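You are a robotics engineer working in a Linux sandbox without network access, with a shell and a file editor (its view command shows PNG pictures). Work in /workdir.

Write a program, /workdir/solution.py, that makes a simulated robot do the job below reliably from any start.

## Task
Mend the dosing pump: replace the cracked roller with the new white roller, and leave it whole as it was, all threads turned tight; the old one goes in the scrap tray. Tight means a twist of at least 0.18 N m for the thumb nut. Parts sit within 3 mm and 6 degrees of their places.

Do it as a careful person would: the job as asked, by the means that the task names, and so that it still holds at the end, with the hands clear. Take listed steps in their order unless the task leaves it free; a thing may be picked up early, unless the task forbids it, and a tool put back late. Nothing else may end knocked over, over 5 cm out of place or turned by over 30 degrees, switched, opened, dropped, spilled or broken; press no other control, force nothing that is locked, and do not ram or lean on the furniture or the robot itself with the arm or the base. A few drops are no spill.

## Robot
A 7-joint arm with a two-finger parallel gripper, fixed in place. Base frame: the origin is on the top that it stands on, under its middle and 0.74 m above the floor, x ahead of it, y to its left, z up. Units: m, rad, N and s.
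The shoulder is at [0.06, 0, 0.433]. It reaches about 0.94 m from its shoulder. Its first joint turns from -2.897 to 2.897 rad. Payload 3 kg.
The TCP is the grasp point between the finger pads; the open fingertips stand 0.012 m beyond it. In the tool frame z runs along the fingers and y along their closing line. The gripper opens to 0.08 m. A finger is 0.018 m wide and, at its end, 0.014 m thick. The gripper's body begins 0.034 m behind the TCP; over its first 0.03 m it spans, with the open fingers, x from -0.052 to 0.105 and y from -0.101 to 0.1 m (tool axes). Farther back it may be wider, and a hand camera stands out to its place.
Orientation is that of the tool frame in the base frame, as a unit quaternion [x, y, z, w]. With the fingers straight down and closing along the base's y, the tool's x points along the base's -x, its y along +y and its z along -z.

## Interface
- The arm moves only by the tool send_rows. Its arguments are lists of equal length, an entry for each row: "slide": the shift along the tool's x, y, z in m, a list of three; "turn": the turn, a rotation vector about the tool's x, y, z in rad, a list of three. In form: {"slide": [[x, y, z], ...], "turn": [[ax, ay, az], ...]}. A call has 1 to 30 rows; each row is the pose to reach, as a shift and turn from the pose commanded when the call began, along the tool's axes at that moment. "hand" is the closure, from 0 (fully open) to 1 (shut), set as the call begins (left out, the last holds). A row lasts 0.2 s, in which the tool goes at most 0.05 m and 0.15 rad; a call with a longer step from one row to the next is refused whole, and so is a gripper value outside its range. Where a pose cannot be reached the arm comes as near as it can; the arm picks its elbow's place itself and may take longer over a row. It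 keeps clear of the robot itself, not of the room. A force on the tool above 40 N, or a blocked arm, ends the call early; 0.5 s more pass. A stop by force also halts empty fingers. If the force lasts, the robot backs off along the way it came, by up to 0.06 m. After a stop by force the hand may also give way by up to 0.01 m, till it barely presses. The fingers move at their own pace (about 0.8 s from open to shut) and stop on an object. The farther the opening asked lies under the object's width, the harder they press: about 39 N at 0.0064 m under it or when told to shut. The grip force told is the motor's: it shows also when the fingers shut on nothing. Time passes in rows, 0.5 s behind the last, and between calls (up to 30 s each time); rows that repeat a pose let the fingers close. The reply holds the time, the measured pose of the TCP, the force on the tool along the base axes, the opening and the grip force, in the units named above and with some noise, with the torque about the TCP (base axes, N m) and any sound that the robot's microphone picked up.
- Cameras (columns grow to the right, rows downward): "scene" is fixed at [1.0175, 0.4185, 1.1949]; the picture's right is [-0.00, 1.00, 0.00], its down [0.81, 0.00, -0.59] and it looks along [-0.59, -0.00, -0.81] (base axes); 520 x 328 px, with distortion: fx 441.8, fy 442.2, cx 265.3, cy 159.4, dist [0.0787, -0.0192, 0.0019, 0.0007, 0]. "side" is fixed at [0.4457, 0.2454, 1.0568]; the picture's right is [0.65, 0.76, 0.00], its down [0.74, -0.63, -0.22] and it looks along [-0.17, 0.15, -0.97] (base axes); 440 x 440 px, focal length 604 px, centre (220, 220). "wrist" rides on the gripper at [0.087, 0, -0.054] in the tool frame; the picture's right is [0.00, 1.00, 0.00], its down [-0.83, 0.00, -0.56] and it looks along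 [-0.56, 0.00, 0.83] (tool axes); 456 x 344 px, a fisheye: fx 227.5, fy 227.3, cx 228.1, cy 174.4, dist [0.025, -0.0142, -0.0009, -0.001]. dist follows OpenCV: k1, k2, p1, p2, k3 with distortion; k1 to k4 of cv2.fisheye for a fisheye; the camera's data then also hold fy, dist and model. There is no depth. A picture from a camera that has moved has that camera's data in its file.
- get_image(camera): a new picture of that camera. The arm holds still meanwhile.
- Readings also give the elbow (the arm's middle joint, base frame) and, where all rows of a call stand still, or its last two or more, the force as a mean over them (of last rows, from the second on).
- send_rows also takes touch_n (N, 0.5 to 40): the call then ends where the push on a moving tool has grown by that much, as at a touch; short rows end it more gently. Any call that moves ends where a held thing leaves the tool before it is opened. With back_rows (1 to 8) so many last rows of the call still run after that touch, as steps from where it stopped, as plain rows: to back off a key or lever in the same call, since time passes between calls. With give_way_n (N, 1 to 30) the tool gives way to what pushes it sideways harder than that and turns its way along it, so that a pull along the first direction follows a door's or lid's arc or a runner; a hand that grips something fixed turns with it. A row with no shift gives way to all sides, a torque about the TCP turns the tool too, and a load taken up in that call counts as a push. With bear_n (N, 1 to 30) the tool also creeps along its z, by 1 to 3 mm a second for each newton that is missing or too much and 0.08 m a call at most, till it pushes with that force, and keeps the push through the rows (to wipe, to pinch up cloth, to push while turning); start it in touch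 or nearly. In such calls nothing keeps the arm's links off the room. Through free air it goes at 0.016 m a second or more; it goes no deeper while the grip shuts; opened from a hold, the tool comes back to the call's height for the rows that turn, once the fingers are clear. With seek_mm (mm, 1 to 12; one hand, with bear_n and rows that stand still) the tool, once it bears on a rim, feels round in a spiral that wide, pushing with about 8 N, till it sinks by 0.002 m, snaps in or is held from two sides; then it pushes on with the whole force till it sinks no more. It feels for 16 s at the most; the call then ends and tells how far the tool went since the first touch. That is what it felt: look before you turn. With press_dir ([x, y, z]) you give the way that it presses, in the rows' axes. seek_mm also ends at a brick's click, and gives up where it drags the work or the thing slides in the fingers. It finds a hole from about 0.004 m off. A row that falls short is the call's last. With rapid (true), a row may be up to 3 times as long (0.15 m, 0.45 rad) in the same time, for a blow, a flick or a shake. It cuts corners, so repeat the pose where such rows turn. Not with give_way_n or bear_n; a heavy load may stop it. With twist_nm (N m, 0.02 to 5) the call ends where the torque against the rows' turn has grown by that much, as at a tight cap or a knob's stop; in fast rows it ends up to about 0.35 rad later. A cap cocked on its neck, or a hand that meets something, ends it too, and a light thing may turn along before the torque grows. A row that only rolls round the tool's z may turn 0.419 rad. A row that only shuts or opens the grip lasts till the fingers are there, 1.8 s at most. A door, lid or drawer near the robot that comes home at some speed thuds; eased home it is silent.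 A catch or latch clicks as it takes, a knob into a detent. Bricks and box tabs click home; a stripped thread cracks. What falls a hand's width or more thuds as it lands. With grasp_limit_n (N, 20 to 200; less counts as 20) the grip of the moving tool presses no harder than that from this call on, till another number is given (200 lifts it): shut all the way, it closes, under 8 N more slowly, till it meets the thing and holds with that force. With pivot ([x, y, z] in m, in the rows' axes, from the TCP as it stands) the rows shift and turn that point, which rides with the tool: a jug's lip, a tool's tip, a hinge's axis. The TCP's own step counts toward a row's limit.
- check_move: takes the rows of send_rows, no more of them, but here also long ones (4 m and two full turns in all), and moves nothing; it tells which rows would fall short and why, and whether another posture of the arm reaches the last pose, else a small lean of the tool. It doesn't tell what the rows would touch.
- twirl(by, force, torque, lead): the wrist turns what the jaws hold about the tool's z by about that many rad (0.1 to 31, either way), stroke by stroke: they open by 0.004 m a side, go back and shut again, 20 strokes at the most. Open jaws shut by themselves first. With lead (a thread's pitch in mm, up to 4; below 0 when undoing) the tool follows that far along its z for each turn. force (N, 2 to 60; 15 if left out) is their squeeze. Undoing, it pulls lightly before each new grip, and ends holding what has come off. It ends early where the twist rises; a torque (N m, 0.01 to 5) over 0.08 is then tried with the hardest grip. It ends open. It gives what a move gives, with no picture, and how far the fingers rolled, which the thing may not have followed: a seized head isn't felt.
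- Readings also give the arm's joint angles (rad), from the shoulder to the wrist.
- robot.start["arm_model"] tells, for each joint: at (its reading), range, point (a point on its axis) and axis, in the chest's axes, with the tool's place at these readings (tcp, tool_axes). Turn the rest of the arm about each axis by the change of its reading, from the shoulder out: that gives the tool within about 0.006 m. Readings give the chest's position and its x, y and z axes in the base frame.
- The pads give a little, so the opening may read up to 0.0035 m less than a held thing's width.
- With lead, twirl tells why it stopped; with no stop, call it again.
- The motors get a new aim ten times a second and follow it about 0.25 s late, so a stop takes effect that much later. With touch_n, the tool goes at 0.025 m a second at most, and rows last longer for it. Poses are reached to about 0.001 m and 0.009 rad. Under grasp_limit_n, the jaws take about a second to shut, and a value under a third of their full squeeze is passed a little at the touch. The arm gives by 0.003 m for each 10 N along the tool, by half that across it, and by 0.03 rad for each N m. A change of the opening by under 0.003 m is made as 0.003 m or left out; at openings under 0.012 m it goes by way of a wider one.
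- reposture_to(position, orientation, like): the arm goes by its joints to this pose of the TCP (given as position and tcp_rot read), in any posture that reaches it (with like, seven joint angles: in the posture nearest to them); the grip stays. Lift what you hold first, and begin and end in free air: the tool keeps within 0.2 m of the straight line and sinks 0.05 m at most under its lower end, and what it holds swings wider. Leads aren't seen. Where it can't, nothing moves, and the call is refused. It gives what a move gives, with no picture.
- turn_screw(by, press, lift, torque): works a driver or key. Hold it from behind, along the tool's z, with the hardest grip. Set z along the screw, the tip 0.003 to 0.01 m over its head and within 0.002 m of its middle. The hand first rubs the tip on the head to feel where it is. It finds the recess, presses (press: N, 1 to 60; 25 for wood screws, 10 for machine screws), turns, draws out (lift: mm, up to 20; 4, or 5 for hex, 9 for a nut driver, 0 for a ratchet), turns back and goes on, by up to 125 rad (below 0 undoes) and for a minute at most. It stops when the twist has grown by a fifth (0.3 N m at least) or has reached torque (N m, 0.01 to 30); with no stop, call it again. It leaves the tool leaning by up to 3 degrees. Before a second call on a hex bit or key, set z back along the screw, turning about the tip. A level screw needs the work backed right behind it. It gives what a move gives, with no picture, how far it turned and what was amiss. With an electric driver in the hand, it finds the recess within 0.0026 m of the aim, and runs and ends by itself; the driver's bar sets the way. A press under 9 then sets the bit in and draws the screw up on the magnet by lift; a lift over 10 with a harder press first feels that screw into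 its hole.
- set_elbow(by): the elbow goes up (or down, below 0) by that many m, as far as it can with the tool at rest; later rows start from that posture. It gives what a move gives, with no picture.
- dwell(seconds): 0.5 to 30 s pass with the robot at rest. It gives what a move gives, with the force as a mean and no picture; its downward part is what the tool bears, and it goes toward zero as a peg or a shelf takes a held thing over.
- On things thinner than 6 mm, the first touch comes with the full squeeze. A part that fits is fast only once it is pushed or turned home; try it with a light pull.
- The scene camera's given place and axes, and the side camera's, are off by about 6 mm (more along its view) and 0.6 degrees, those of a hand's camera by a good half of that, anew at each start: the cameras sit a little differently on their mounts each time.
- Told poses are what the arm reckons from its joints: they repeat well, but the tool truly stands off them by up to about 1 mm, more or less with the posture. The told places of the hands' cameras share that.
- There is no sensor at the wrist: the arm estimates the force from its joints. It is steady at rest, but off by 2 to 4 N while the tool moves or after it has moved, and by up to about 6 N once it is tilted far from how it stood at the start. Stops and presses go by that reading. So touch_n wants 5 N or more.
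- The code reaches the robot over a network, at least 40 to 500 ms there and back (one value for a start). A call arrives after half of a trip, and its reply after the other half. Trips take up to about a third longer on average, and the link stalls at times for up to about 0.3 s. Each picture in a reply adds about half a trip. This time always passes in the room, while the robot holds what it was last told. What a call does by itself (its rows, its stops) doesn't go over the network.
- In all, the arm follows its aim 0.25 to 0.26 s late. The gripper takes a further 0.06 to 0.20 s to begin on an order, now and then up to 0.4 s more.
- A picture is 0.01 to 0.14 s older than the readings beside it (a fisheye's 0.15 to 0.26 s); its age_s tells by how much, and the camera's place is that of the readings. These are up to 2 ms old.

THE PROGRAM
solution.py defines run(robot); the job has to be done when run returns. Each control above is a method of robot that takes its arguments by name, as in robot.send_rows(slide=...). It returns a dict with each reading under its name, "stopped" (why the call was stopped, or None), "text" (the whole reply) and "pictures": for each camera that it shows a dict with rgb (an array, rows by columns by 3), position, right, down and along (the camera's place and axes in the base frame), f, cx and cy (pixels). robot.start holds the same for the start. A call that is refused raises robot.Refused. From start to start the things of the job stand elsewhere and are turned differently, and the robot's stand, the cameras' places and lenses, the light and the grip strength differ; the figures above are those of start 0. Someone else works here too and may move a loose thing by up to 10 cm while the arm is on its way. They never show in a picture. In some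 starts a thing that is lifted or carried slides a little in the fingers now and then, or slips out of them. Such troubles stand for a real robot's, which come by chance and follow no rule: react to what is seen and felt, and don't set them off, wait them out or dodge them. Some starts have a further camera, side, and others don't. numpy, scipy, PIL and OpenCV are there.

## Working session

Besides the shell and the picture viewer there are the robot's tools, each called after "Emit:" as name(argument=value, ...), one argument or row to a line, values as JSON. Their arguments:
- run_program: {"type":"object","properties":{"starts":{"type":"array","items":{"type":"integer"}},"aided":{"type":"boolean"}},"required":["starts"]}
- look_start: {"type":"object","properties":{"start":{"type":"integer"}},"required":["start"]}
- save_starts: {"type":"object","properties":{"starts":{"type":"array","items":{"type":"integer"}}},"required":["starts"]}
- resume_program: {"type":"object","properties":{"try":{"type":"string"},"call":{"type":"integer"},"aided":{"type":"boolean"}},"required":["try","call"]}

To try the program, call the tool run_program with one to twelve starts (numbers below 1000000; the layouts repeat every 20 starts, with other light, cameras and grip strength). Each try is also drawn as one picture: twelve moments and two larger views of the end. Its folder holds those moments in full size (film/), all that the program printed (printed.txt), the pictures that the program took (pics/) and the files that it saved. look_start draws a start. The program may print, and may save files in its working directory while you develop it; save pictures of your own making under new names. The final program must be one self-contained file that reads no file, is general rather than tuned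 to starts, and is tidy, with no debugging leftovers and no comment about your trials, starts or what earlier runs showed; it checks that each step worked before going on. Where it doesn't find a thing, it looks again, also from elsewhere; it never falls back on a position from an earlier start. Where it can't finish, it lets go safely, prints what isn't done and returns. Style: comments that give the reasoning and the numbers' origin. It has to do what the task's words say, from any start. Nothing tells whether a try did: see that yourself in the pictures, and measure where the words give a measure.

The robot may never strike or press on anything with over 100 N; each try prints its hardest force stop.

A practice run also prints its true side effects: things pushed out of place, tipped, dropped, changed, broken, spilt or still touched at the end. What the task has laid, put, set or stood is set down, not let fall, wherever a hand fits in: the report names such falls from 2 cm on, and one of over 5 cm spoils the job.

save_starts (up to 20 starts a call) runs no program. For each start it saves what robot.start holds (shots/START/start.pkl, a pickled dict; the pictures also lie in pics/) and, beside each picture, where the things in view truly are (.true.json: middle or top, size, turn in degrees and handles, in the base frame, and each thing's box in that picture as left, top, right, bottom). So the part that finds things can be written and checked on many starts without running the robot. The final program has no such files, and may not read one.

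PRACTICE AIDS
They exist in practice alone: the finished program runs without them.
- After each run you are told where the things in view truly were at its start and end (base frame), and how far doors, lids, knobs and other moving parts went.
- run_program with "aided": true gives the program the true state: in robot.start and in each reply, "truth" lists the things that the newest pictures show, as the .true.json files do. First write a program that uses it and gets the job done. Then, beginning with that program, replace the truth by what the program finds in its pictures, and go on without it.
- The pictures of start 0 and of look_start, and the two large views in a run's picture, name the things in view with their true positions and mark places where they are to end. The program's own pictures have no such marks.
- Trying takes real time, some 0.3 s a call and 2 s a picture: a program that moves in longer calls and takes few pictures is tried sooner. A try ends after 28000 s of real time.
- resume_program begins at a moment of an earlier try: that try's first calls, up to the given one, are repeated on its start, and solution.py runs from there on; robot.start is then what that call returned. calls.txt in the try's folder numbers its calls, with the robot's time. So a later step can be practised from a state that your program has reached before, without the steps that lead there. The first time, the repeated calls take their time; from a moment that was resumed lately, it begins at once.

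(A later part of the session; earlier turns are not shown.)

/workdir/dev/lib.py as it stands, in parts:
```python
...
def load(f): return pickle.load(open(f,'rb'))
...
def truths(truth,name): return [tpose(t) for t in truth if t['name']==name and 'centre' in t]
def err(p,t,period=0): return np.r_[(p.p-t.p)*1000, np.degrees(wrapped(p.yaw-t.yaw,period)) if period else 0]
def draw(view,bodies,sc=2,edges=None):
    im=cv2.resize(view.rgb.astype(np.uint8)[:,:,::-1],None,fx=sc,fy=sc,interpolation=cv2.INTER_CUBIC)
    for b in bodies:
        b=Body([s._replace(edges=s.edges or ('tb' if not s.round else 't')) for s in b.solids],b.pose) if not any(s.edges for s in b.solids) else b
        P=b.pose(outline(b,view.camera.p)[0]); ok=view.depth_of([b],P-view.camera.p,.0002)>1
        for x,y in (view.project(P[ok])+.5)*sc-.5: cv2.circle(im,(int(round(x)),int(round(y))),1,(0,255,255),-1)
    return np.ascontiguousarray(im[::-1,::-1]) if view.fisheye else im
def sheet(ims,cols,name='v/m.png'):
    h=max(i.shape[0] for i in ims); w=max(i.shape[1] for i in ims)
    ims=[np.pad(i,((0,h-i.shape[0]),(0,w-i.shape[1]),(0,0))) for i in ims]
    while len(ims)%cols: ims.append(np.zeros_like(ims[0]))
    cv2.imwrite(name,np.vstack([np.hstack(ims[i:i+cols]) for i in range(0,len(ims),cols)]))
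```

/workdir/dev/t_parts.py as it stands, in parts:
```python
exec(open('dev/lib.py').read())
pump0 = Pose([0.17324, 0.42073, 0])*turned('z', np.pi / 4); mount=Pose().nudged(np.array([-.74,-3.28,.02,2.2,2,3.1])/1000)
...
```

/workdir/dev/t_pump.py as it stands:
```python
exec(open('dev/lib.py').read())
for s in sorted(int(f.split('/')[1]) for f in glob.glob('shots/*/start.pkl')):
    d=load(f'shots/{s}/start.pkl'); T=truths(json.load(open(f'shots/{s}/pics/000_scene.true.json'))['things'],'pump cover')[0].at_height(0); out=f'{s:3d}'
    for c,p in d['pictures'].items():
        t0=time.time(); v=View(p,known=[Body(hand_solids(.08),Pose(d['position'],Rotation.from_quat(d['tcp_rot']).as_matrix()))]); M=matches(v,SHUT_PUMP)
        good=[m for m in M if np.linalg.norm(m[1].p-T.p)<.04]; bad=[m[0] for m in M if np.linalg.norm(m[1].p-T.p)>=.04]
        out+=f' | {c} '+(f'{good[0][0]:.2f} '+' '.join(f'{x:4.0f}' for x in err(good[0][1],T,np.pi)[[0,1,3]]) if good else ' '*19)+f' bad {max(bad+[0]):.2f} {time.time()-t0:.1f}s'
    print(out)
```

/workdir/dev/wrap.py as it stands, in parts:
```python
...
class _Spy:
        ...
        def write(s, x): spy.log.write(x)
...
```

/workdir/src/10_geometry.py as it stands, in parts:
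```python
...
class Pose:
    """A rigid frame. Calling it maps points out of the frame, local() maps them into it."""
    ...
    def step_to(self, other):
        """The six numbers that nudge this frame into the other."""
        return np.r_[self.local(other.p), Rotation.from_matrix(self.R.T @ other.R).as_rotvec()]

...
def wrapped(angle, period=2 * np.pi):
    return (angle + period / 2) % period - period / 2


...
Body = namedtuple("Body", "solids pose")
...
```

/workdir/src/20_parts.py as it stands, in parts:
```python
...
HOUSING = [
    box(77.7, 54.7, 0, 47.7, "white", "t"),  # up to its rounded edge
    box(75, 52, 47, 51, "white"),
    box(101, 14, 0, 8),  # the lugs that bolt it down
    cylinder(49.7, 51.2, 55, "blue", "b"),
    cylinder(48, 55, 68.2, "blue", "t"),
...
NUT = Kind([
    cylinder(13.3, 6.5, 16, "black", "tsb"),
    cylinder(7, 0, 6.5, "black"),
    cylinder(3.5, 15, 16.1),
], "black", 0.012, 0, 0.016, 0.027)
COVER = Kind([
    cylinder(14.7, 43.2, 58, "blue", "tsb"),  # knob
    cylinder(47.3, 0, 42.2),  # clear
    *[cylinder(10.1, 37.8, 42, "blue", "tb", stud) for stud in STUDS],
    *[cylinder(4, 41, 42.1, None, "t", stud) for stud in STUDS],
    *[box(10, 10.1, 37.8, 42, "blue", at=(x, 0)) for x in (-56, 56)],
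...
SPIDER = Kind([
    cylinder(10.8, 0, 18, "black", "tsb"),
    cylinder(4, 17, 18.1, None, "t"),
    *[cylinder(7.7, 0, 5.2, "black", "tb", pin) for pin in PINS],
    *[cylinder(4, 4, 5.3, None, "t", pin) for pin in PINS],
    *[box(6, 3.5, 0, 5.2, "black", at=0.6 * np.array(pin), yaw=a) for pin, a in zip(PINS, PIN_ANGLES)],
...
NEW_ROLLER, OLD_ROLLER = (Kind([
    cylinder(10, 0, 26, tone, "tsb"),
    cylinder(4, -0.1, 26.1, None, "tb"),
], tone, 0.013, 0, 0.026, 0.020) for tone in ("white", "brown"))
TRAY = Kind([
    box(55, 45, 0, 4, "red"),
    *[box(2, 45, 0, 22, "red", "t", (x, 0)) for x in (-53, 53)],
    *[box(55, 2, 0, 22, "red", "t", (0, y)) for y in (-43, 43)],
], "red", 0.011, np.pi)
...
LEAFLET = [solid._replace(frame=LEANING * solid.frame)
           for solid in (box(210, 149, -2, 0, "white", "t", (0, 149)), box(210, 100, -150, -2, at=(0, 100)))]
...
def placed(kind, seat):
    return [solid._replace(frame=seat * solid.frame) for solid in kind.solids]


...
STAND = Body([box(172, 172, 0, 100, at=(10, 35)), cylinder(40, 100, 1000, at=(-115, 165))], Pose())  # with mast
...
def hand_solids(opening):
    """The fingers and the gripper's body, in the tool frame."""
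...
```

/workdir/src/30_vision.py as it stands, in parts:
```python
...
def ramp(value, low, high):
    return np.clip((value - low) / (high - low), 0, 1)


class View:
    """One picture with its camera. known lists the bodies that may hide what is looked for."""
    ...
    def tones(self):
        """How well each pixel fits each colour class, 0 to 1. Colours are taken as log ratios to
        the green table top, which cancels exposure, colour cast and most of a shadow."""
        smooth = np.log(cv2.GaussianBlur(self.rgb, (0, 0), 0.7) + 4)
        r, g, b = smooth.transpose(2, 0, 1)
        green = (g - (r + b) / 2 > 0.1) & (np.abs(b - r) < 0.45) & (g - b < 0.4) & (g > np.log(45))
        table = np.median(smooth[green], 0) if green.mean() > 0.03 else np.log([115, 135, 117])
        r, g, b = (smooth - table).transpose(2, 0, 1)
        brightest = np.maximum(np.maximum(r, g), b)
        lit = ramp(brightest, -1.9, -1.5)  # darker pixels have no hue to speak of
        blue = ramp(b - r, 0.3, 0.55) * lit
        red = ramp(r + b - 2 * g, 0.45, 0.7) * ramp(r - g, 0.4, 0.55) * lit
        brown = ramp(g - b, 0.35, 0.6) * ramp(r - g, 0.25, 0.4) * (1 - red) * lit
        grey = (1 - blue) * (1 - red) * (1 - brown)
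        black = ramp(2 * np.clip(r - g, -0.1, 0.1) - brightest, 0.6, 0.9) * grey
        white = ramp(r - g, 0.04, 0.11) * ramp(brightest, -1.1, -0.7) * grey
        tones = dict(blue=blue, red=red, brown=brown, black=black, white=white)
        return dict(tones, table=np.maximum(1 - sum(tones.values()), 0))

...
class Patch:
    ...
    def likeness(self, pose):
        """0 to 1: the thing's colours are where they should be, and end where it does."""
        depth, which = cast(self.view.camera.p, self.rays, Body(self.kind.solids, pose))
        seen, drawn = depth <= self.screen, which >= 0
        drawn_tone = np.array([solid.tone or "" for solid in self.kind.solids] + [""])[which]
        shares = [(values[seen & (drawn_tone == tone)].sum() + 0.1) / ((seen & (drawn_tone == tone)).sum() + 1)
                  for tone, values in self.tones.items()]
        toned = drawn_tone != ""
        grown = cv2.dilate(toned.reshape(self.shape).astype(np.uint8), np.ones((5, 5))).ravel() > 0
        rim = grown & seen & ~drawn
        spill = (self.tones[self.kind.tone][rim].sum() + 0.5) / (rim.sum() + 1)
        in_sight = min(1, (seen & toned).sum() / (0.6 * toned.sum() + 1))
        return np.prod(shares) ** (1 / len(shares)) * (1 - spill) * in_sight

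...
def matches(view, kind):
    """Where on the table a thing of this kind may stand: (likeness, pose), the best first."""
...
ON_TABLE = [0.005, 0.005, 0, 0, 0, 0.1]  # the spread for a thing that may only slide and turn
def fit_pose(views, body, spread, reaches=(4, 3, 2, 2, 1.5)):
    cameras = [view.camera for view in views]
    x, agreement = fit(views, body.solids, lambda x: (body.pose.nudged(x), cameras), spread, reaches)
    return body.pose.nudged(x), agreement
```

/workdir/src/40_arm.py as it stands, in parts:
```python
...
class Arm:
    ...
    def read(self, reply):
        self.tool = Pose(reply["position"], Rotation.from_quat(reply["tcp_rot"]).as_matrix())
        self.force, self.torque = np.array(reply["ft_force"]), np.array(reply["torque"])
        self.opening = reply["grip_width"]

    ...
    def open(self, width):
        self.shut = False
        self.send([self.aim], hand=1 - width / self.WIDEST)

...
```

Emit:
run_program(
  starts=[1,15,3,4],
  aided=true,
)

```text
start 1: the program ran to its end; ended at 871 s after 596 calls; force stops 0; side effects: none; picture: runs/012_start1/film.png
truly, at the start (base frame, m): white roller middle [0.262, 0.544, 0.073], turned 45.0 degrees; white roller middle [0.273, 0.504, 0.073], turned 45.0 degrees; white roller middle [0.411, 0.491, 0.013], turned -153.0 degrees; roller spider middle [0.275, 0.531, 0.095], turned 45.0 degrees; pump cover middle [0.279, 0.527, 0.098], turned 45.0 degrees; thumb nut middle [0.233, 0.48, 0.119], turned 45.0 degrees; thumb nut middle [0.326, 0.573, 0.119], turned 45.0 degrees; cracked roller middle [0.302, 0.533, 0.073], turned 45.0 degrees; scrap tray top [0.391, 0.707, 0.004], turned -43.0 degrees; pump leaflet middle [0.047, 0.726, 0.133], turned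 42.0 degrees
truly, at the end (base frame, m): white roller middle [0.262, 0.544, 0.073], turned 45.0 degrees; white roller middle [0.273, 0.504, 0.073], turned 45.0 degrees; white roller middle [0.303, 0.533, 0.073], turned -98.0 degrees; roller spider middle [0.275, 0.532, 0.095], turned 45.0 degrees; pump cover middle [0.279, 0.527, 0.098], turned 45.0 degrees; thumb nut middle [0.233, 0.48, 0.119], turned 3.0 degrees; thumb nut middle [0.326, 0.573, 0.119], turned 10.0 degrees; cracked roller middle [0.391, 0.707, 0.017], turned 77.0 degrees; scrap tray top [0.391, 0.707, 0.004], turned -43.0 degrees; pump leaflet middle [0.047, 0.726, 0.133], turned 42.0 degrees; scrap tray middle [0.391, 0.707, 0.011], turned -43.0 degrees
returned 596 calls, cpu 18 | 596 travel>move send_rows n=10 {} t=871.2 p=[0.1983, 0.5157, 0.3196] j7=-0.935 F=[0.8, -1.7, 3.1] T=[0.23, 0.13, -0.12] w=0.0378 g=0.0

start 15: the program ran to its end; ended at 879 s after 586 calls; force stops 0; side effects: none; picture: runs/012_start15/film.png
truly, at the start (base frame, m): white roller middle [0.47, 0.299, 0.073], turned 0.0 degrees; white roller middle [0.449, 0.263, 0.073], turned 0.0 degrees; white roller middle [0.452, 0.359, 0.013], turned -8.0 degrees; roller spider middle [0.47, 0.281, 0.095], turned 0.0 degrees; pump cover middle [0.47, 0.275, 0.098], turned 0.0 degrees; thumb nut middle [0.404, 0.275, 0.119], turned 0.0 degrees; thumb nut middle [0.536, 0.275, 0.119], turned 0.0 degrees; cracked roller middle [0.491, 0.263, 0.073], turned 0.0 degrees; scrap tray top [0.522, 0.123, 0.004], turned 40.0 degrees; scrap tray middle [0.522, 0.123, 0.011], turned 40.0 degrees; pump leaflet middle [0.558, 0.492, 0.133], turned -3.0 degrees
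truly, at the end (base frame, m): white roller middle [0.47, 0.299, 0.073], turned 0.0 degrees; white roller middle [0.449, 0.263, 0.073], turned 0.0 degrees; white roller middle [0.491, 0.263, 0.073], turned -8.0 degrees; roller spider middle [0.476, 0.272, 0.095], turned -120.0 degrees; pump cover middle [0.47, 0.275, 0.098], turned 0.0 degrees; thumb nut middle [0.404, 0.275, 0.119], turned -38.0 degrees; thumb nut middle [0.536, 0.275, 0.119], turned -27.0 degrees; cracked roller middle [0.522, 0.123, 0.017], turned -60.0 degrees; scrap tray top [0.522, 0.123, 0.004], turned 40.0 degrees; pump leaflet middle [0.558, 0.492, 0.133], turned -3.0 degrees; scrap tray middle [0.522, 0.123, 0.011], turned 40.0 degrees
returned 586 calls, cpu 19 | 586 travel>move send_rows n=10 {} t=878.6 p=[0.4039, 0.3253, 0.3202] j7=-0.876 F=[-2.6, 0.5, 1.1] T=[-0.07, -0.12, 0.02] w=0.0378 g=0.0

start 3: the program ran to its end; ended at 93 s after 58 calls; force stops 0; side effects: none; picture: runs/012_start3/film.png
truly, at the start (base frame, m): white roller middle [0.156, 0.579, 0.073], turned 45.0 degrees; white roller middle [0.167, 0.539, 0.073], turned 45.0 degrees; white roller middle [0.272, 0.744, 0.013], turned 174.0 degrees; roller spider middle [0.169, 0.566, 0.095], turned 45.0 degrees; pump cover middle [0.173, 0.562, 0.098], turned 45.0 degrees; thumb nut middle [0.127, 0.515, 0.119], turned 45.0 degrees; thumb nut middle [0.22, 0.609, 0.119], turned 45.0 degrees; cracked roller middle [0.197, 0.568, 0.073], turned 45.0 degrees; scrap tray top [0.412, 0.65, 0.004], turned -15.0 degrees; pump leaflet middle [-0.074, 0.648, 0.133], turned 56.0 degrees
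truly, at the end (base frame, m): white roller middle [0.156, 0.579, 0.073], turned 45.0 degrees; white roller middle [0.167, 0.539, 0.073], turned 45.0 degrees; white roller middle [0.272, 0.744, 0.013], turned 174.0 degrees; roller spider middle [0.169, 0.566, 0.095], turned 45.0 degrees; pump cover middle [0.173, 0.562, 0.098], turned 45.0 degrees; thumb nut middle [0.127, 0.515, 0.119], turned 45.0 degrees; thumb nut middle [0.22, 0.609, 0.119], turned 45.0 degrees; cracked roller middle [0.197, 0.568, 0.073], turned 45.0 degrees; scrap tray top [0.412, 0.65, 0.004], turned -15.0 degrees; scrap tray middle [0.412, 0.65, 0.011], turned -15.0 degrees; pump leaflet middle [-0.074, 0.648, 0.133], turned 56.0 degrees
Trouble('the new roller was not found') 58 calls, cpu 9 | <run_path>.Trouble: the new roller was not found

start 4: the program ran to its end; ended at 451 s after 276 calls; force stops 0; side effects: none; picture: runs/012_start4/film.png
truly, at the start (base frame, m): white roller middle [0.156, 0.438, 0.073], turned 45.0 degrees; white roller middle [0.167, 0.398, 0.073], turned 45.0 degrees; white roller middle [0.115, 0.532, 0.013], turned -166.0 degrees; roller spider middle [0.169, 0.425, 0.095], turned 45.0 degrees; pump cover middle [0.173, 0.421, 0.098], turned 45.0 degrees; thumb nut middle [0.127, 0.374, 0.119], turned 45.0 degrees; thumb nut middle [0.22, 0.467, 0.119], turned 45.0 degrees; cracked roller middle [0.197, 0.427, 0.073], turned 45.0 degrees; scrap tray top [0.434, 0.646, 0.004], turned -175.0 degrees; pump leaflet middle [-0.088, 0.601, 0.133], turned 41.0 degrees
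truly, at the end (base frame, m): white roller middle [0.156, 0.438, 0.073], turned 45.0 degrees; white roller middle [0.167, 0.398, 0.073], turned 45.0 degrees; white roller middle [0.399, 0.336, 0.013], turned 175.0 degrees; roller spider middle [0.362, 0.494, 0.009], turned -75.0 degrees; pump cover middle [0.372, 0.224, 0.029], turned 45.0 degrees; thumb nut middle [0.272, 0.323, 0.008], turned 125.0 degrees; thumb nut middle [0.329, 0.379, 0.008], turned 125.0 degrees; cracked roller middle [0.436, 0.647, 0.017], turned -38.0 degrees; scrap tray top [0.434, 0.646, 0.004], turned -175.0 degrees; pump leaflet middle [-0.088, 0.601, 0.133], turned 41.0 degrees
Trouble('the new roller was not found') 276 calls, cpu 14 | <run_path>.Trouble: the new roller was not found
```

```bash
cd /workdir; for s in 1 15 4; do echo "== $s"; grep -v "^  File\|^    " runs/012_start$s/log.txt | sed -E 's/[0-9]+ [a-z_>]+ (send_rows|dwell|get_image|check_move).*//' | tr '\n' ' ' | sed -E 's/ +/ /g; s/ (hold|pull|at|seek|seated|twists|brown)/\n\1/g'; echo; done
cat >> dev/lib.py <<'E'
KINDS={'left thumb nut':NUT,'right thumb nut':NUT,'cover':COVER,'spider':SPIDER,'roller':NEW_ROLLER,'new roller':NEW_ROLLER,'cracked roller':OLD_ROLLER,'scrap tray':TRAY}
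def vload(f):
    p=load(f); P=lambda q: q and Pose(*q); tool=Pose(p['tcp'],p['R'])
    known=[Body(hand_solids(p['w']),tool),STAND]+[Body(s,P(p[k])) for s,k in ((HOUSING,'pump'),(LEAFLET,'leaflet')) if p[k]]
    known+=[Body(KINDS[n].solids,P(q)) for i,(n,q) in enumerate(p['parts']) if q and i!=p['at']]
    if p['held'] is not None and p['held']!=p['at']: known.append(Body(KINDS[p['parts'][p['held']][0]].solids,tool*P(p['hold'])))
    v=View(p,P(p['mount']),known); v.d=p; v.tool=tool; v.pump=P(p['pump']); v.hold=P(p['hold'])
    v.name,v.pose=(p['parts'][p['at']][0],P(p['parts'][p['at']][1])) if p['at'] is not None else (None,None); v.kind=KINDS.get(v.name)
    return v
E
cat > /tmp/t.py <<'E'
exec(open('dev/lib.py').read())
ims=[]
for f in sorted(glob.glob('runs/012_start3/v*.pkl'))[8:12]+sorted(glob.glob('runs/012_start4/v*.pkl'))[-12:-8]:
    v=vload(f); M=matches(v,NEW_ROLLER); print(f,v.name,[(round(float(s),2),q.p[:2].round(3).tolist()) for s,q in M])
    ims.append(np.vstack([draw(v,[],1),np.repeat((v.tones['white']*255*(.4+.6*v.unexplained)).astype(np.uint8)[::-1,::-1,None],3,2)]))
sheet(ims,4)
E
python /tmp/t.py
```

```text
== 1

pull 2.7 [-2. -0.2 1. ]
hold left thumb nut [ -0.05 -0.24 -0.51 -8.55 -15.01 0.1 ] 0.63
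pull 2.7 [ 0.9 -0.7 0.8]
hold right thumb nut [ 0.08 -0.26 -0.21 -0.94 -19.69 0.05] 0.54
hold cover [ -0.21 -0.43 0.74 -12.78 -7.29 -8.46] 0.78
hold spider [ 0.41 0.23 1.28 19.62 19.33 13.52] 0.66
brown [0. 0. 0.78]
hold cracked roller [-1.03 0.74 -0.42 7.66 9.56 -0.04] 0.78
hold new roller [-0.14 0.02 0.68 11.84 33.15 -0.1 ] 0.74
at [-0.13 0.11 0. ] [-0.4 -0.9 2.9]
seated new roller [ 0.35 0.13 -0.19 -11.77 4.33 -0. ] 0.83 0.5
hold spider [ 0.07 0.91 1.88 99.83 7.47 13.39] 0.68
hold spider [ 0.19 1.01 0.05 -6. 31.39 41.96] 0.62
at [-0.37 0.25 -0.1 ] [ 0.2 -1.1 3.1]
seated spider [ 0.26 0.72 0.52 -8.84 11.6 8.69] 0.7 0.44
hold cover [ 0.47 -1.01 0.77 -9.38 -1.93 -1.73] 0.66
at [-0.56 0.31 -0.6 ] [-0.7 0.4 5.9]
seated cover [ 0.52 0.39 1.24 9.46 -1.72 0.55] 0.76 0.94
hold right thumb nut [ 0.42 -0.26 0.04 13.57 -15.35 -0.01] 0.6
at [-0.3 -0.3 6.4] [ 0.3 -1.4 3.2] -0.1:-0. 2.8:0. 5.7:0. 8.6:0. 11.5:-0. 14.4:0. 17.3:0. 20.2:0. 23.1:-0. 26.0:0. 28.9:0. 31.8:-0. 34.7:0. 37.6:0. 38.7:0.
twists [0.24 0.45 0.36 0.27 0.21 0.47 0.45 0.55 0.37 0.2 0.03 0.48]
seated right thumb nut [ 0.08 -0.83 1.26 -5.23 4.53 -0.01] 0.71 0.88
hold left thumb nut [ 0.65 -0.33 0.43 -3.75 -18.64 -0.03] 0.57
at [ 0.29 0.3 14.3 ] [ 0.5 -1.4 1.9]
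seek [-0.71 -0.3 6.1 ] [ 0.4 -1.3 2.5] -0.1:-0. 2.8:-0. 5.7:-0. 8.6:-0. 11.5:-0. 14.4:-0. 17.3:-0. 20.2:-0. 23.1:0. 26.0:-0. 28.9:-0. 31.8:-0. 34.7:-0. 37.6:0. 38.7:0.
twists [0.39 0.44 0.5 0.59 0.5 0.19 0.12 0.32 0.58 0.46 0.31 0.13]
seated left thumb nut [ 0.05 -0.2 -0.02 4.43 -14.06 -0.01] 0.6 0.89 
== 15

pull 2.8 [-0.3 0.7 0.5]
hold left thumb nut [ -0.19 -0.15 -0.41 -9.59 -22.75 -0.24] 0.57
pull 3.2 [-0.5 2.7 0.1]
hold right thumb nut [ -0.47 0.19 -0.56 1.19 -24.64 -0.04] 0.66
hold cover [ -0.47 -1.91 0.97 -34.85 5.78 7.83] 0.7
hold spider [ 0.27 0.08 0.03 -33.38 -11.97 -6.41] 0.71
brown [0. 0. 0.79]
hold cracked roller [-0.73 0.58 -0.04 7.5 -1.11 -0.01] 0.77
hold new roller [ 0.11 0.97 -0.11 12.51 -13.09 -0.02] 0.76
hold new roller [-0.1 0.09 1.61 20.02 35.71 -0.02] 0.79
at [-0.12 0.29 -0.1 ] [-0.6 0.5 -0.3]
seated new roller [ 0.12 1.13 -0.26 7.57 5.77 0.03] 0.86 0.5
hold spider [-0.19 0.25 0.82 38.79 42.53 6.86] 0.65
at [ 0.43 0.4 -0.3 ] [-3. 0.8 5.9]
seated spider [ 0.31 0.47 0.18 -10.23 -4.97 -3.31] 0.7 0.44
hold cover [-0.38 1.82 1.14 27.53 2.58 -7.45] 0.75
at [ 0.22 0.04 -0.1 ] [-2.9 1.3 0.7]
seated cover [ 0.56 0.42 1.45 6.84 -2.5 -4.83] 0.73 0.95
hold right thumb nut [ 0.1 0.02 -0.11 5.13 -8.81 -0. ] 0.56
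at [-0.05 -0.25 6.2 ] [-2. 1.4 0.8] -0.1:-0. 2.8:0. 5.7:-0. 8.6:0. 11.5:-0. 14.4:0. 17.3:0. 20.2:-0. 23.1:0. 26.0:0. 28.9:0. 31.8:0. 34.7:0. 37.6:0. 38.7:0.
twists [0.2 0.25 0.05 0.23 0.49 0.58 0.56 0.19 0.16 0.06 0.58 0.34]
seated right thumb nut [ -0.1 -0.52 0.59 -13.73 -11.23 -0.02] 0.7 0.86
hold left thumb nut [ 0.47 0.02 0.37 -2.06 -13.54 -0.01] 0.63
at [0.01 0.06 6. ] [-1.9 1.7 1.1] -0.1:-0. 2.8:0. 5.7:0. 8.6:0. 11.5:-0. 14.4:-0. 17.3:-0. 20.2:-0. 23.1:0. 26.0:-0. 28.9:-0. 31.8:-0. 34.7:-0. 37.6:0. 38.7:0.
twists [ 0.26 0.47 0.66 0.34 0.34 0.12 0.14 0.64 0.34 0.22 -0.03 0.03]
seated left thumb nut [ 0.14 0.21 -0.06 0.6 2.5 0. ] 0.64 0.87 
== 4

pull 2.7 [-0.5 0.8 -1.2]
hold left thumb nut [ -0.13 0.57 -0.16 -10.41 -11.08 -0.02] 0.56
pull 2.4 [-0.3 0. -0.9]
hold right thumb nut [ -0.28 0.09 -0.59 -4.33 -34.42 -0.08] 0.52
hold cover [ -0.27 -0.35 1.13 -0.62 -9.09 -11.01] 0.69
hold spider [-0.03 0.62 -0.12 -5.6 4.35 20.86] 0.65
brown [0. 0. 0.76]
hold cracked roller [-0.97 0.66 -0.16 -0.68 7.48 -0.03] 0.71
hold new roller [-0.88 0.6 0.06 21.49 -6.29 -0.06] 0.66 Traceback (most recent call last): <run_path>.Trouble: the new roller was not found 
runs/012_start3/v0028.pkl new roller [(0.55, [0.273, 0.745]), (0.28, [0.4, 0.793]), (0.27, [0.379, 0.763]), (0.26, [0.293, 0.664])]
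runs/012_start3/v0031.pkl new roller [(0.57, [0.27, 0.743]), (0.3, [0.38, 0.724])]
runs/012_start3/v0034.pkl new roller [(0.71, [0.273, 0.744]), (0.36, [-0.029, 1.016]), (0.16, [-0.603, 0.322])]
runs/012_start3/v0037.pkl new roller [(0.54, [0.271, 0.743]), (0.27, [0.381, 0.764]), (0.26, [0.293, 0.658])]
runs/012_start4/v0226.pkl cracked roller [(0.27, [0.543, 1.035])]
runs/012_start4/v0233.pkl new roller [(0.65, [0.115, 0.533])]
runs/012_start4/v0238.pkl new roller [(0.91, [0.113, 0.533])]
runs/012_start4/v0248.pkl new roller [(0.52, [0.38, 0.354])]
```

View /workdir/v/m.png

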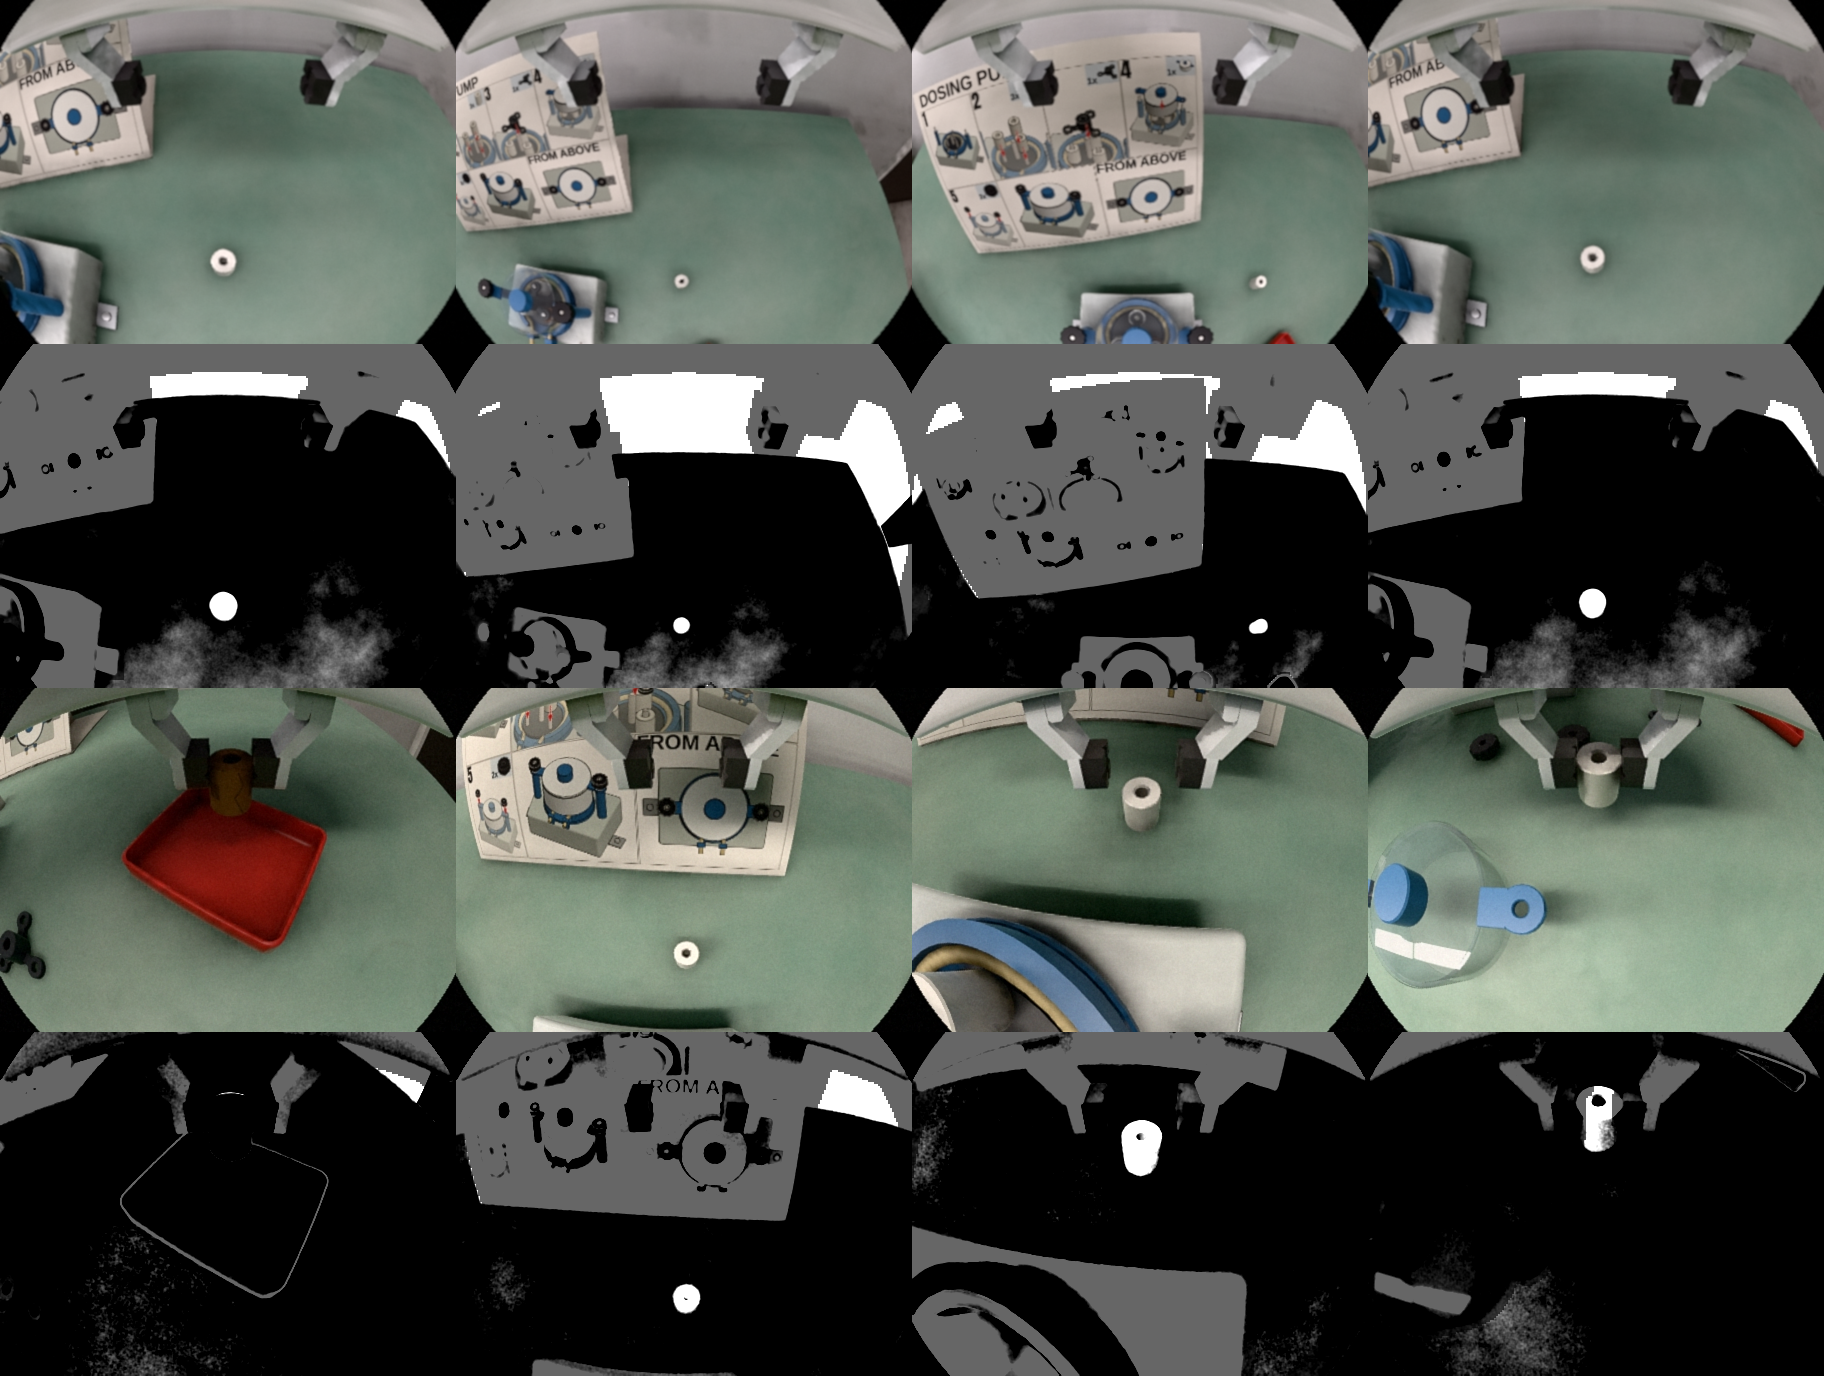

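```bash
cd /workdir && python - <<'E'
s=open('src/30_vision.py').read()
s=s.replace('''        white = ramp(r - g, 0.04, 0.11) * ramp(brightest, -1.1, -0.7) * grey
''','''        sheen = 0  # gloss makes the table paler, but gradually, whereas a white thing has an edge
        for _ in range(4):
            bare = (np.abs(r - g - sheen) < 0.06).astype(float)
            sheen = cv2.blur(bare * (r - g), (41, 41)) / (cv2.blur(bare, (41, 41)) + 0.03)
        white = ramp(r - g - sheen, 0.05, 0.11) * ramp(brightest, -1.1, -0.7) * grey
''')
s=s.replace('''        grown = cv2.dilate(toned.reshape(self.shape).astype(np.uint8), np.ones((5, 5))).ravel() > 0
        rim = grown & seen & ~drawn
        spill = (self.tones[self.kind.tone][rim].sum() + 0.5) / (rim.sum() + 1)
''','''        away = cv2.distanceTransform((~toned).reshape(self.shape).astype(np.uint8), cv2.DIST_L2, 3).ravel()
        rim = ramp(away, 0.8, 2.5) * (away < 4) * (seen & ~drawn)  # the nearest pixels are blurred
        spill = (self.tones[self.kind.tone] @ rim + 0.5) / (rim.sum() + 1)
''')
open('src/30_vision.py','w').write(s)
E
cat > dev/t_reg.py <<'E'
exec(open('dev/lib.py').read())
TN={'left thumb nut':'thumb nut','right thumb nut':'thumb nut','cover':'pump cover','spider':'roller spider','new roller':'white roller','cracked roller':'cracked roller','scrap tray':'scrap tray'}
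from collections import defaultdict
R=defaultdict(list)
for f in sorted(sum((glob.glob(f'runs/{r}*/v*.pkl') for r in sys.argv[1:]),[])):
    v=vload(f)
    if 'locate' not in v.d['st'] or not v.d['truth']: continue
    TT=[t for t in truths(v.d['truth'],TN[v.name]) if t.p[2]<.01 and np.linalg.norm((t.p-v.camera.p)[:2])<.06]
    if not TT: continue
    M=matches(v,v.kind); good=[m for m in M if np.linalg.norm(m[1].p-TT[0].p)<.01]; bad=[m[0] for m in M if min(np.linalg.norm(m[1].p-t.p) for t in TT)>=.01]
    e=[9,9,9,9];ag=0
    if good: q,ag=fit_pose([v],Body(v.kind.solids,good[0][1]),ON_TABLE,(3,2,1.5,1.5)); e=err(q,TT[0],v.kind.period)
    R[TN[v.name]].append(f'{good[0][0] if good else 0:.2f}/{max(bad+[0]):.2f}/{np.hypot(*e[:2]):.1f}'+(f'/{e[3]:.1f}d' if v.kind.period else ''))
for k,x in R.items(): print(k,' '.join(sorted(x)[:40]))
E
python dev/t_reg.py 012; python dev/t_pump.py | awk '{print}' | cut -c1-150 | head -20
```

```text
scrap tray 0.99/0.00/0.7/-0.1d 0.99/0.00/0.7/-0.4d 0.99/0.00/1.1/0.3d 0.99/0.00/2.7/0.3d
white roller 0.89/0.00/0.2 0.89/0.00/0.3 0.89/0.59/0.0 0.93/0.00/0.2 0.94/0.00/0.3 0.94/0.00/0.4 0.95/0.00/0.1 0.95/0.00/0.2 0.95/0.00/0.2 0.96/0.00/0.2 0.96/0.00/0.3 0.96/0.00/0.5 0.96/0.00/0.7 0.96/0.00/0.7 0.97/0.00/0.2 0.98/0.00/1.1 0.98/0.29/1.2
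roller spider 0.77/0.00/1.5/-0.3d 0.79/0.00/0.1/0.0d 0.80/0.43/1.4/0.2d
pump cover 0.94/0.35/1.0/0.9d 0.94/0.52/0.8/0.0d
thumb nut 0.91/0.00/0.4 0.92/0.53/0.5 0.94/0.00/1.9 0.95/0.00/1.4
  0 | scene 0.75  -18    1    0 bad 0.23 0.7s | wrist                     bad 0.00 0.0s | side 0.84   -2   -9    0 bad 0.28 0.5s
  1 | scene 0.74    5   -6    0 bad 0.29 0.7s | wrist 0.86    9    8    1 bad 0.40 0.7s | side 0.81   -3   -3    0 bad 0.29 0.5s
  2 | scene 0.85    5  -15    0 bad 0.27 0.5s | wrist 0.69    1   -3   -1 bad 0.26 0.6s | side 0.75    4    6    0 bad 0.00 0.1s
  3 | scene 0.76    9   16   -1 bad 0.36 0.9s | wrist 0.76    4    1    0 bad 0.00 0.4s | side 0.80   -2   -1    0 bad 0.22 0.6s
  4 | scene 0.72  -13  -27    1 bad 0.27 0.8s | wrist 0.76   -0   -5   -1 bad 0.46 0.6s | side 0.71   -9    2    0 bad 0.48 0.6s
  5 | scene 0.89   -0   -1    0 bad 0.34 0.8s | wrist 0.80   -2   -3    1 bad 0.27 0.5s | side 0.80   -4   -0    0 bad 0.28 0.5s
  6 | scene 0.72  -11   -5   -1 bad 0.44 0.6s | wrist 0.75   -0    0   -1 bad 0.55 0.7s | side 0.80   -5    5    0 bad 0.44 0.8s
  7 | scene 0.81    7   11    0 bad 0.32 0.5s | wrist 0.70   -4    0   -1 bad 0.33 0.6s | side 0.79    1   -0    0 bad 0.00 0.2s
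  8 | scene 0.78   -6    1    2 bad 0.41 0.9s | wrist 0.66    0    0   -1 bad 0.30 0.2s | side 0.74    5   -5    0 bad 0.00 0.1s
  9 | scene 0.84    1  -14    0 bad 0.16 0.6s | wrist 0.80    0   -1    1 bad 0.33 0.4s | side 0.78   -7    1    1 bad 0.00 0.2s
 10 | scene 0.77    4   19    0 bad 0.34 0.5s | wrist 0.82    1   -2    0 bad 0.37 0.5s | side 0.87   -5    7    0 bad 0.28 0.6s
 11 | scene 0.80    5   -9   -0 bad 0.22 0.6s | wrist 0.84    4    1    0 bad 0.19 0.7s | side 0.79   -1   -5    0 bad 0.22 0.6s
 12 | scene 0.90   -9   -1    0 bad 0.37 0.6s | wrist                     bad 0.00 0.0s | side 0.76   -5   -6    2 bad 0.43 0.9s
 13 | scene 0.83   -7    3    0 bad 0.32 0.7s | wrist 0.84    2   -0    0 bad 0.28 0.6s | side 0.80  -13   -5    0 bad 0.18 0.2s
 14 | scene 0.88   16   -1    1 bad 0.19 0.5s | wrist                     bad 0.00 0.0s | side 0.85    3    6    0 bad 0.29 0.5s
 15 | scene 0.78   12   -6    0 bad 0.26 0.7s | wrist 0.83   -0   -3    0 bad 0.27 0.5s | side 0.80   -8    3    1 bad 0.47 0.6s
 16 | scene 0.85   -7  -11    0 bad 0.24 0.5s | wrist                     bad 0.00 0.0s | side 0.77   -3   -5    1 bad 0.26 0.3s
 17 | scene 0.80   -1   -4   -1 bad 0.27 0.6s | wrist 0.81   -4    3    0 bad 0.31 0.8s | side 0.83   -8   -2    0 bad 0.26 0.5s
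 18 | scene 0.89   13    2    0 bad 0.43 0.6s | wrist                     bad 0.36 0.2s | side 0.88   -1    7    0 bad 0.32 0.6s
 19 | scene 0.84    5   -5    0 bad 0.37 0.6s | wrist 0.80   -1   -3    1 bad 0.25 0.6s | side 0.81   -7  -10    0 bad 0.18 0.5s
```

```bash
cd /workdir && for s in 1 15; do grep -oE "^   -?[0-9.]+:-?0\.[0-9][0-9]" runs/012_start$s/log.txt | tr -d '\n' | sed 's/  */ /g'; echo; done; grep -B1 -A2 "seek_mm" runs/012_start1/log.txt | cut -c1-420; cat > /tmp/t.py <<'E'
exec(open('dev/lib.py').read())
TN={'left thumb nut':'thumb nut','right thumb nut':'thumb nut','cover':'pump cover','spider':'roller spider','new roller':'white roller','cracked roller':'cracked roller','scrap tray':'scrap tray'}
ims=[]
for f in sorted(glob.glob('runs/012_start1/v*.pkl')+glob.glob('runs/012_start15/v*.pkl')):
    v=vload(f)
    if 'check_hold' in v.d['st'] and v.name in ('cover','spider'):
        t=min([t for t in v.d['truth'] if t['name']==TN[v.name]],key=lambda t:np.linalg.norm(t['centre']-v.tool.p))
        q,ag=fit_pose([v],Body(placed(v.kind,v.hold),v.tool),[.002,.0003,.002,.005,.1,.1],(10,8,6,4,3,2,2,1.5))
        print(f[9:],v.name,'head %.0f'%np.degrees(wrapped(v.tool.yaw-v.pump.yaw-np.pi/2)),'tilt',t['tilt'],t['yaw'],v.tool.step_to(q)*1000,round(ag,2))
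        ims.append(draw(v,[Body(v.kind.solids,q*v.hold)],2)[0:340,230:690])
    if 'locate' in v.d['st'] and v.name=='spider' and len(ims)<8:
        ims.append(np.hstack([draw(v,[],2)[350:690,340:570],cv2.resize(np.dstack([v.tones[k] for k in ('white','table','black')])[::-1,::-1]*255,None,fx=2,fy=2).astype(np.uint8)[350:690,340:570]]))
sheet(ims,4)
E
python /tmp/t.py
```

```text
 -0.1:-0.16 2.8:0.04 5.7:0.03 8.6:0.03 11.5:-0.03 14.4:0.02 17.3:0.01 20.2:0.03 23.1:-0.08 26.0:0.03 28.9:0.02 31.8:-0.04 34.7:0.02 37.6:0.08 38.7:0.16 -0.1:-0.41 2.8:-0.02 5.7:-0.03 8.6:-0.02 11.5:-0.02 14.4:-0.01 17.3:-0.02 20.2:-0.02 23.1:0.05 26.0:-0.02 28.9:-0.02 31.8:-0.01 34.7:-0.01 37.6:0.13 38.7:0.10
 -0.1:-0.64 2.8:0.02 5.7:-0.05 8.6:0.01 11.5:-0.01 14.4:0.03 17.3:0.01 20.2:-0.06 23.1:0.01 26.0:0.02 28.9:0.12 31.8:0.01 34.7:0.10 37.6:0.12 38.7:0.10 -0.1:-0.47 2.8:0.06 5.7:0.07 8.6:0.04 11.5:-0.08 14.4:-0.09 17.3:-0.06 20.2:-0.01 23.1:0.00 26.0:-0.10 28.9:-0.01 31.8:-0.01 34.7:-0.04 37.6:0.17 38.7:0.29
   at [ 0.29  0.3  14.3 ] [ 0.5 -1.4  1.9]
479 install>slip_on send_rows n=10 {'bear_n': 8, 'seek_mm': 4} t=711.1 p=[0.2326, 0.4801, 0.1339] j7=0.569 F=[0.4, -1.3, 2.5] T=[-0.12, -0.13, 0.01] w=0.0257 g=45.3 the tool went since the first touch: [-0.0005, -0.0004, -0.0083] | stopped in row 10: it sank and bears again, or is held from two sides; the commanded pose is now the measured one
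   seek [-0.71 -0.3   6.1 ] [ 0.4 -1.3  2.5]
480 tighten>screw send_rows n=1 {} t=712.2 p=[0.2329, 0.4803, 0.1339] j7=0.471 F=[-0.6, -1.2, 1.7] T=[0.07, -0.12, -0.34] w=0.0257 g=45.3 
start1/v0182.pkl cover head 20 tilt 0 45.0 [-0.61  0.23 -0.67 -1.79 19.14  5.75] 0.77
start1/v0198.pkl spider head -0 tilt 0 45.0 [  0.17  -0.45  -1.29   1.54 -14.61   0.95] 0.67
start1/v0271.pkl spider head -0 tilt 0 45.0 [   1.05   -0.09   -1.73    0.7  -102.09   -4.85] 0.69
start1/v0292.pkl spider head 0 tilt 0 45.0 [ -1.    -0.24  -0.2    0.92   9.29 -13.61] 0.58
start1/v0316.pkl cover head 0 tilt 0 45.0 [ 0.37 -0.24 -0.77  3.01 16.41  3.  ] 0.64
start15/v0181.pkl cover head 20 tilt 0 0.0 [-0.13  0.18 -0.91 -5.16  8.44 -2.06] 0.65
start15/v0200.pkl spider head -119 tilt 0 -120.0 [-0.74 -0.13  0.    0.5  31.06 -3.71] 0.73
start15/v0285.pkl spider head 30 tilt 0 -120.0 [-1.19 -0.01 -0.38 -0.57 11.6   0.27] 0.49
start15/v0309.pkl cover head -0 tilt 0 0.0 [ -0.27   0.18  -1.08  -2.77 -30.25   7.8 ] 0.75
```

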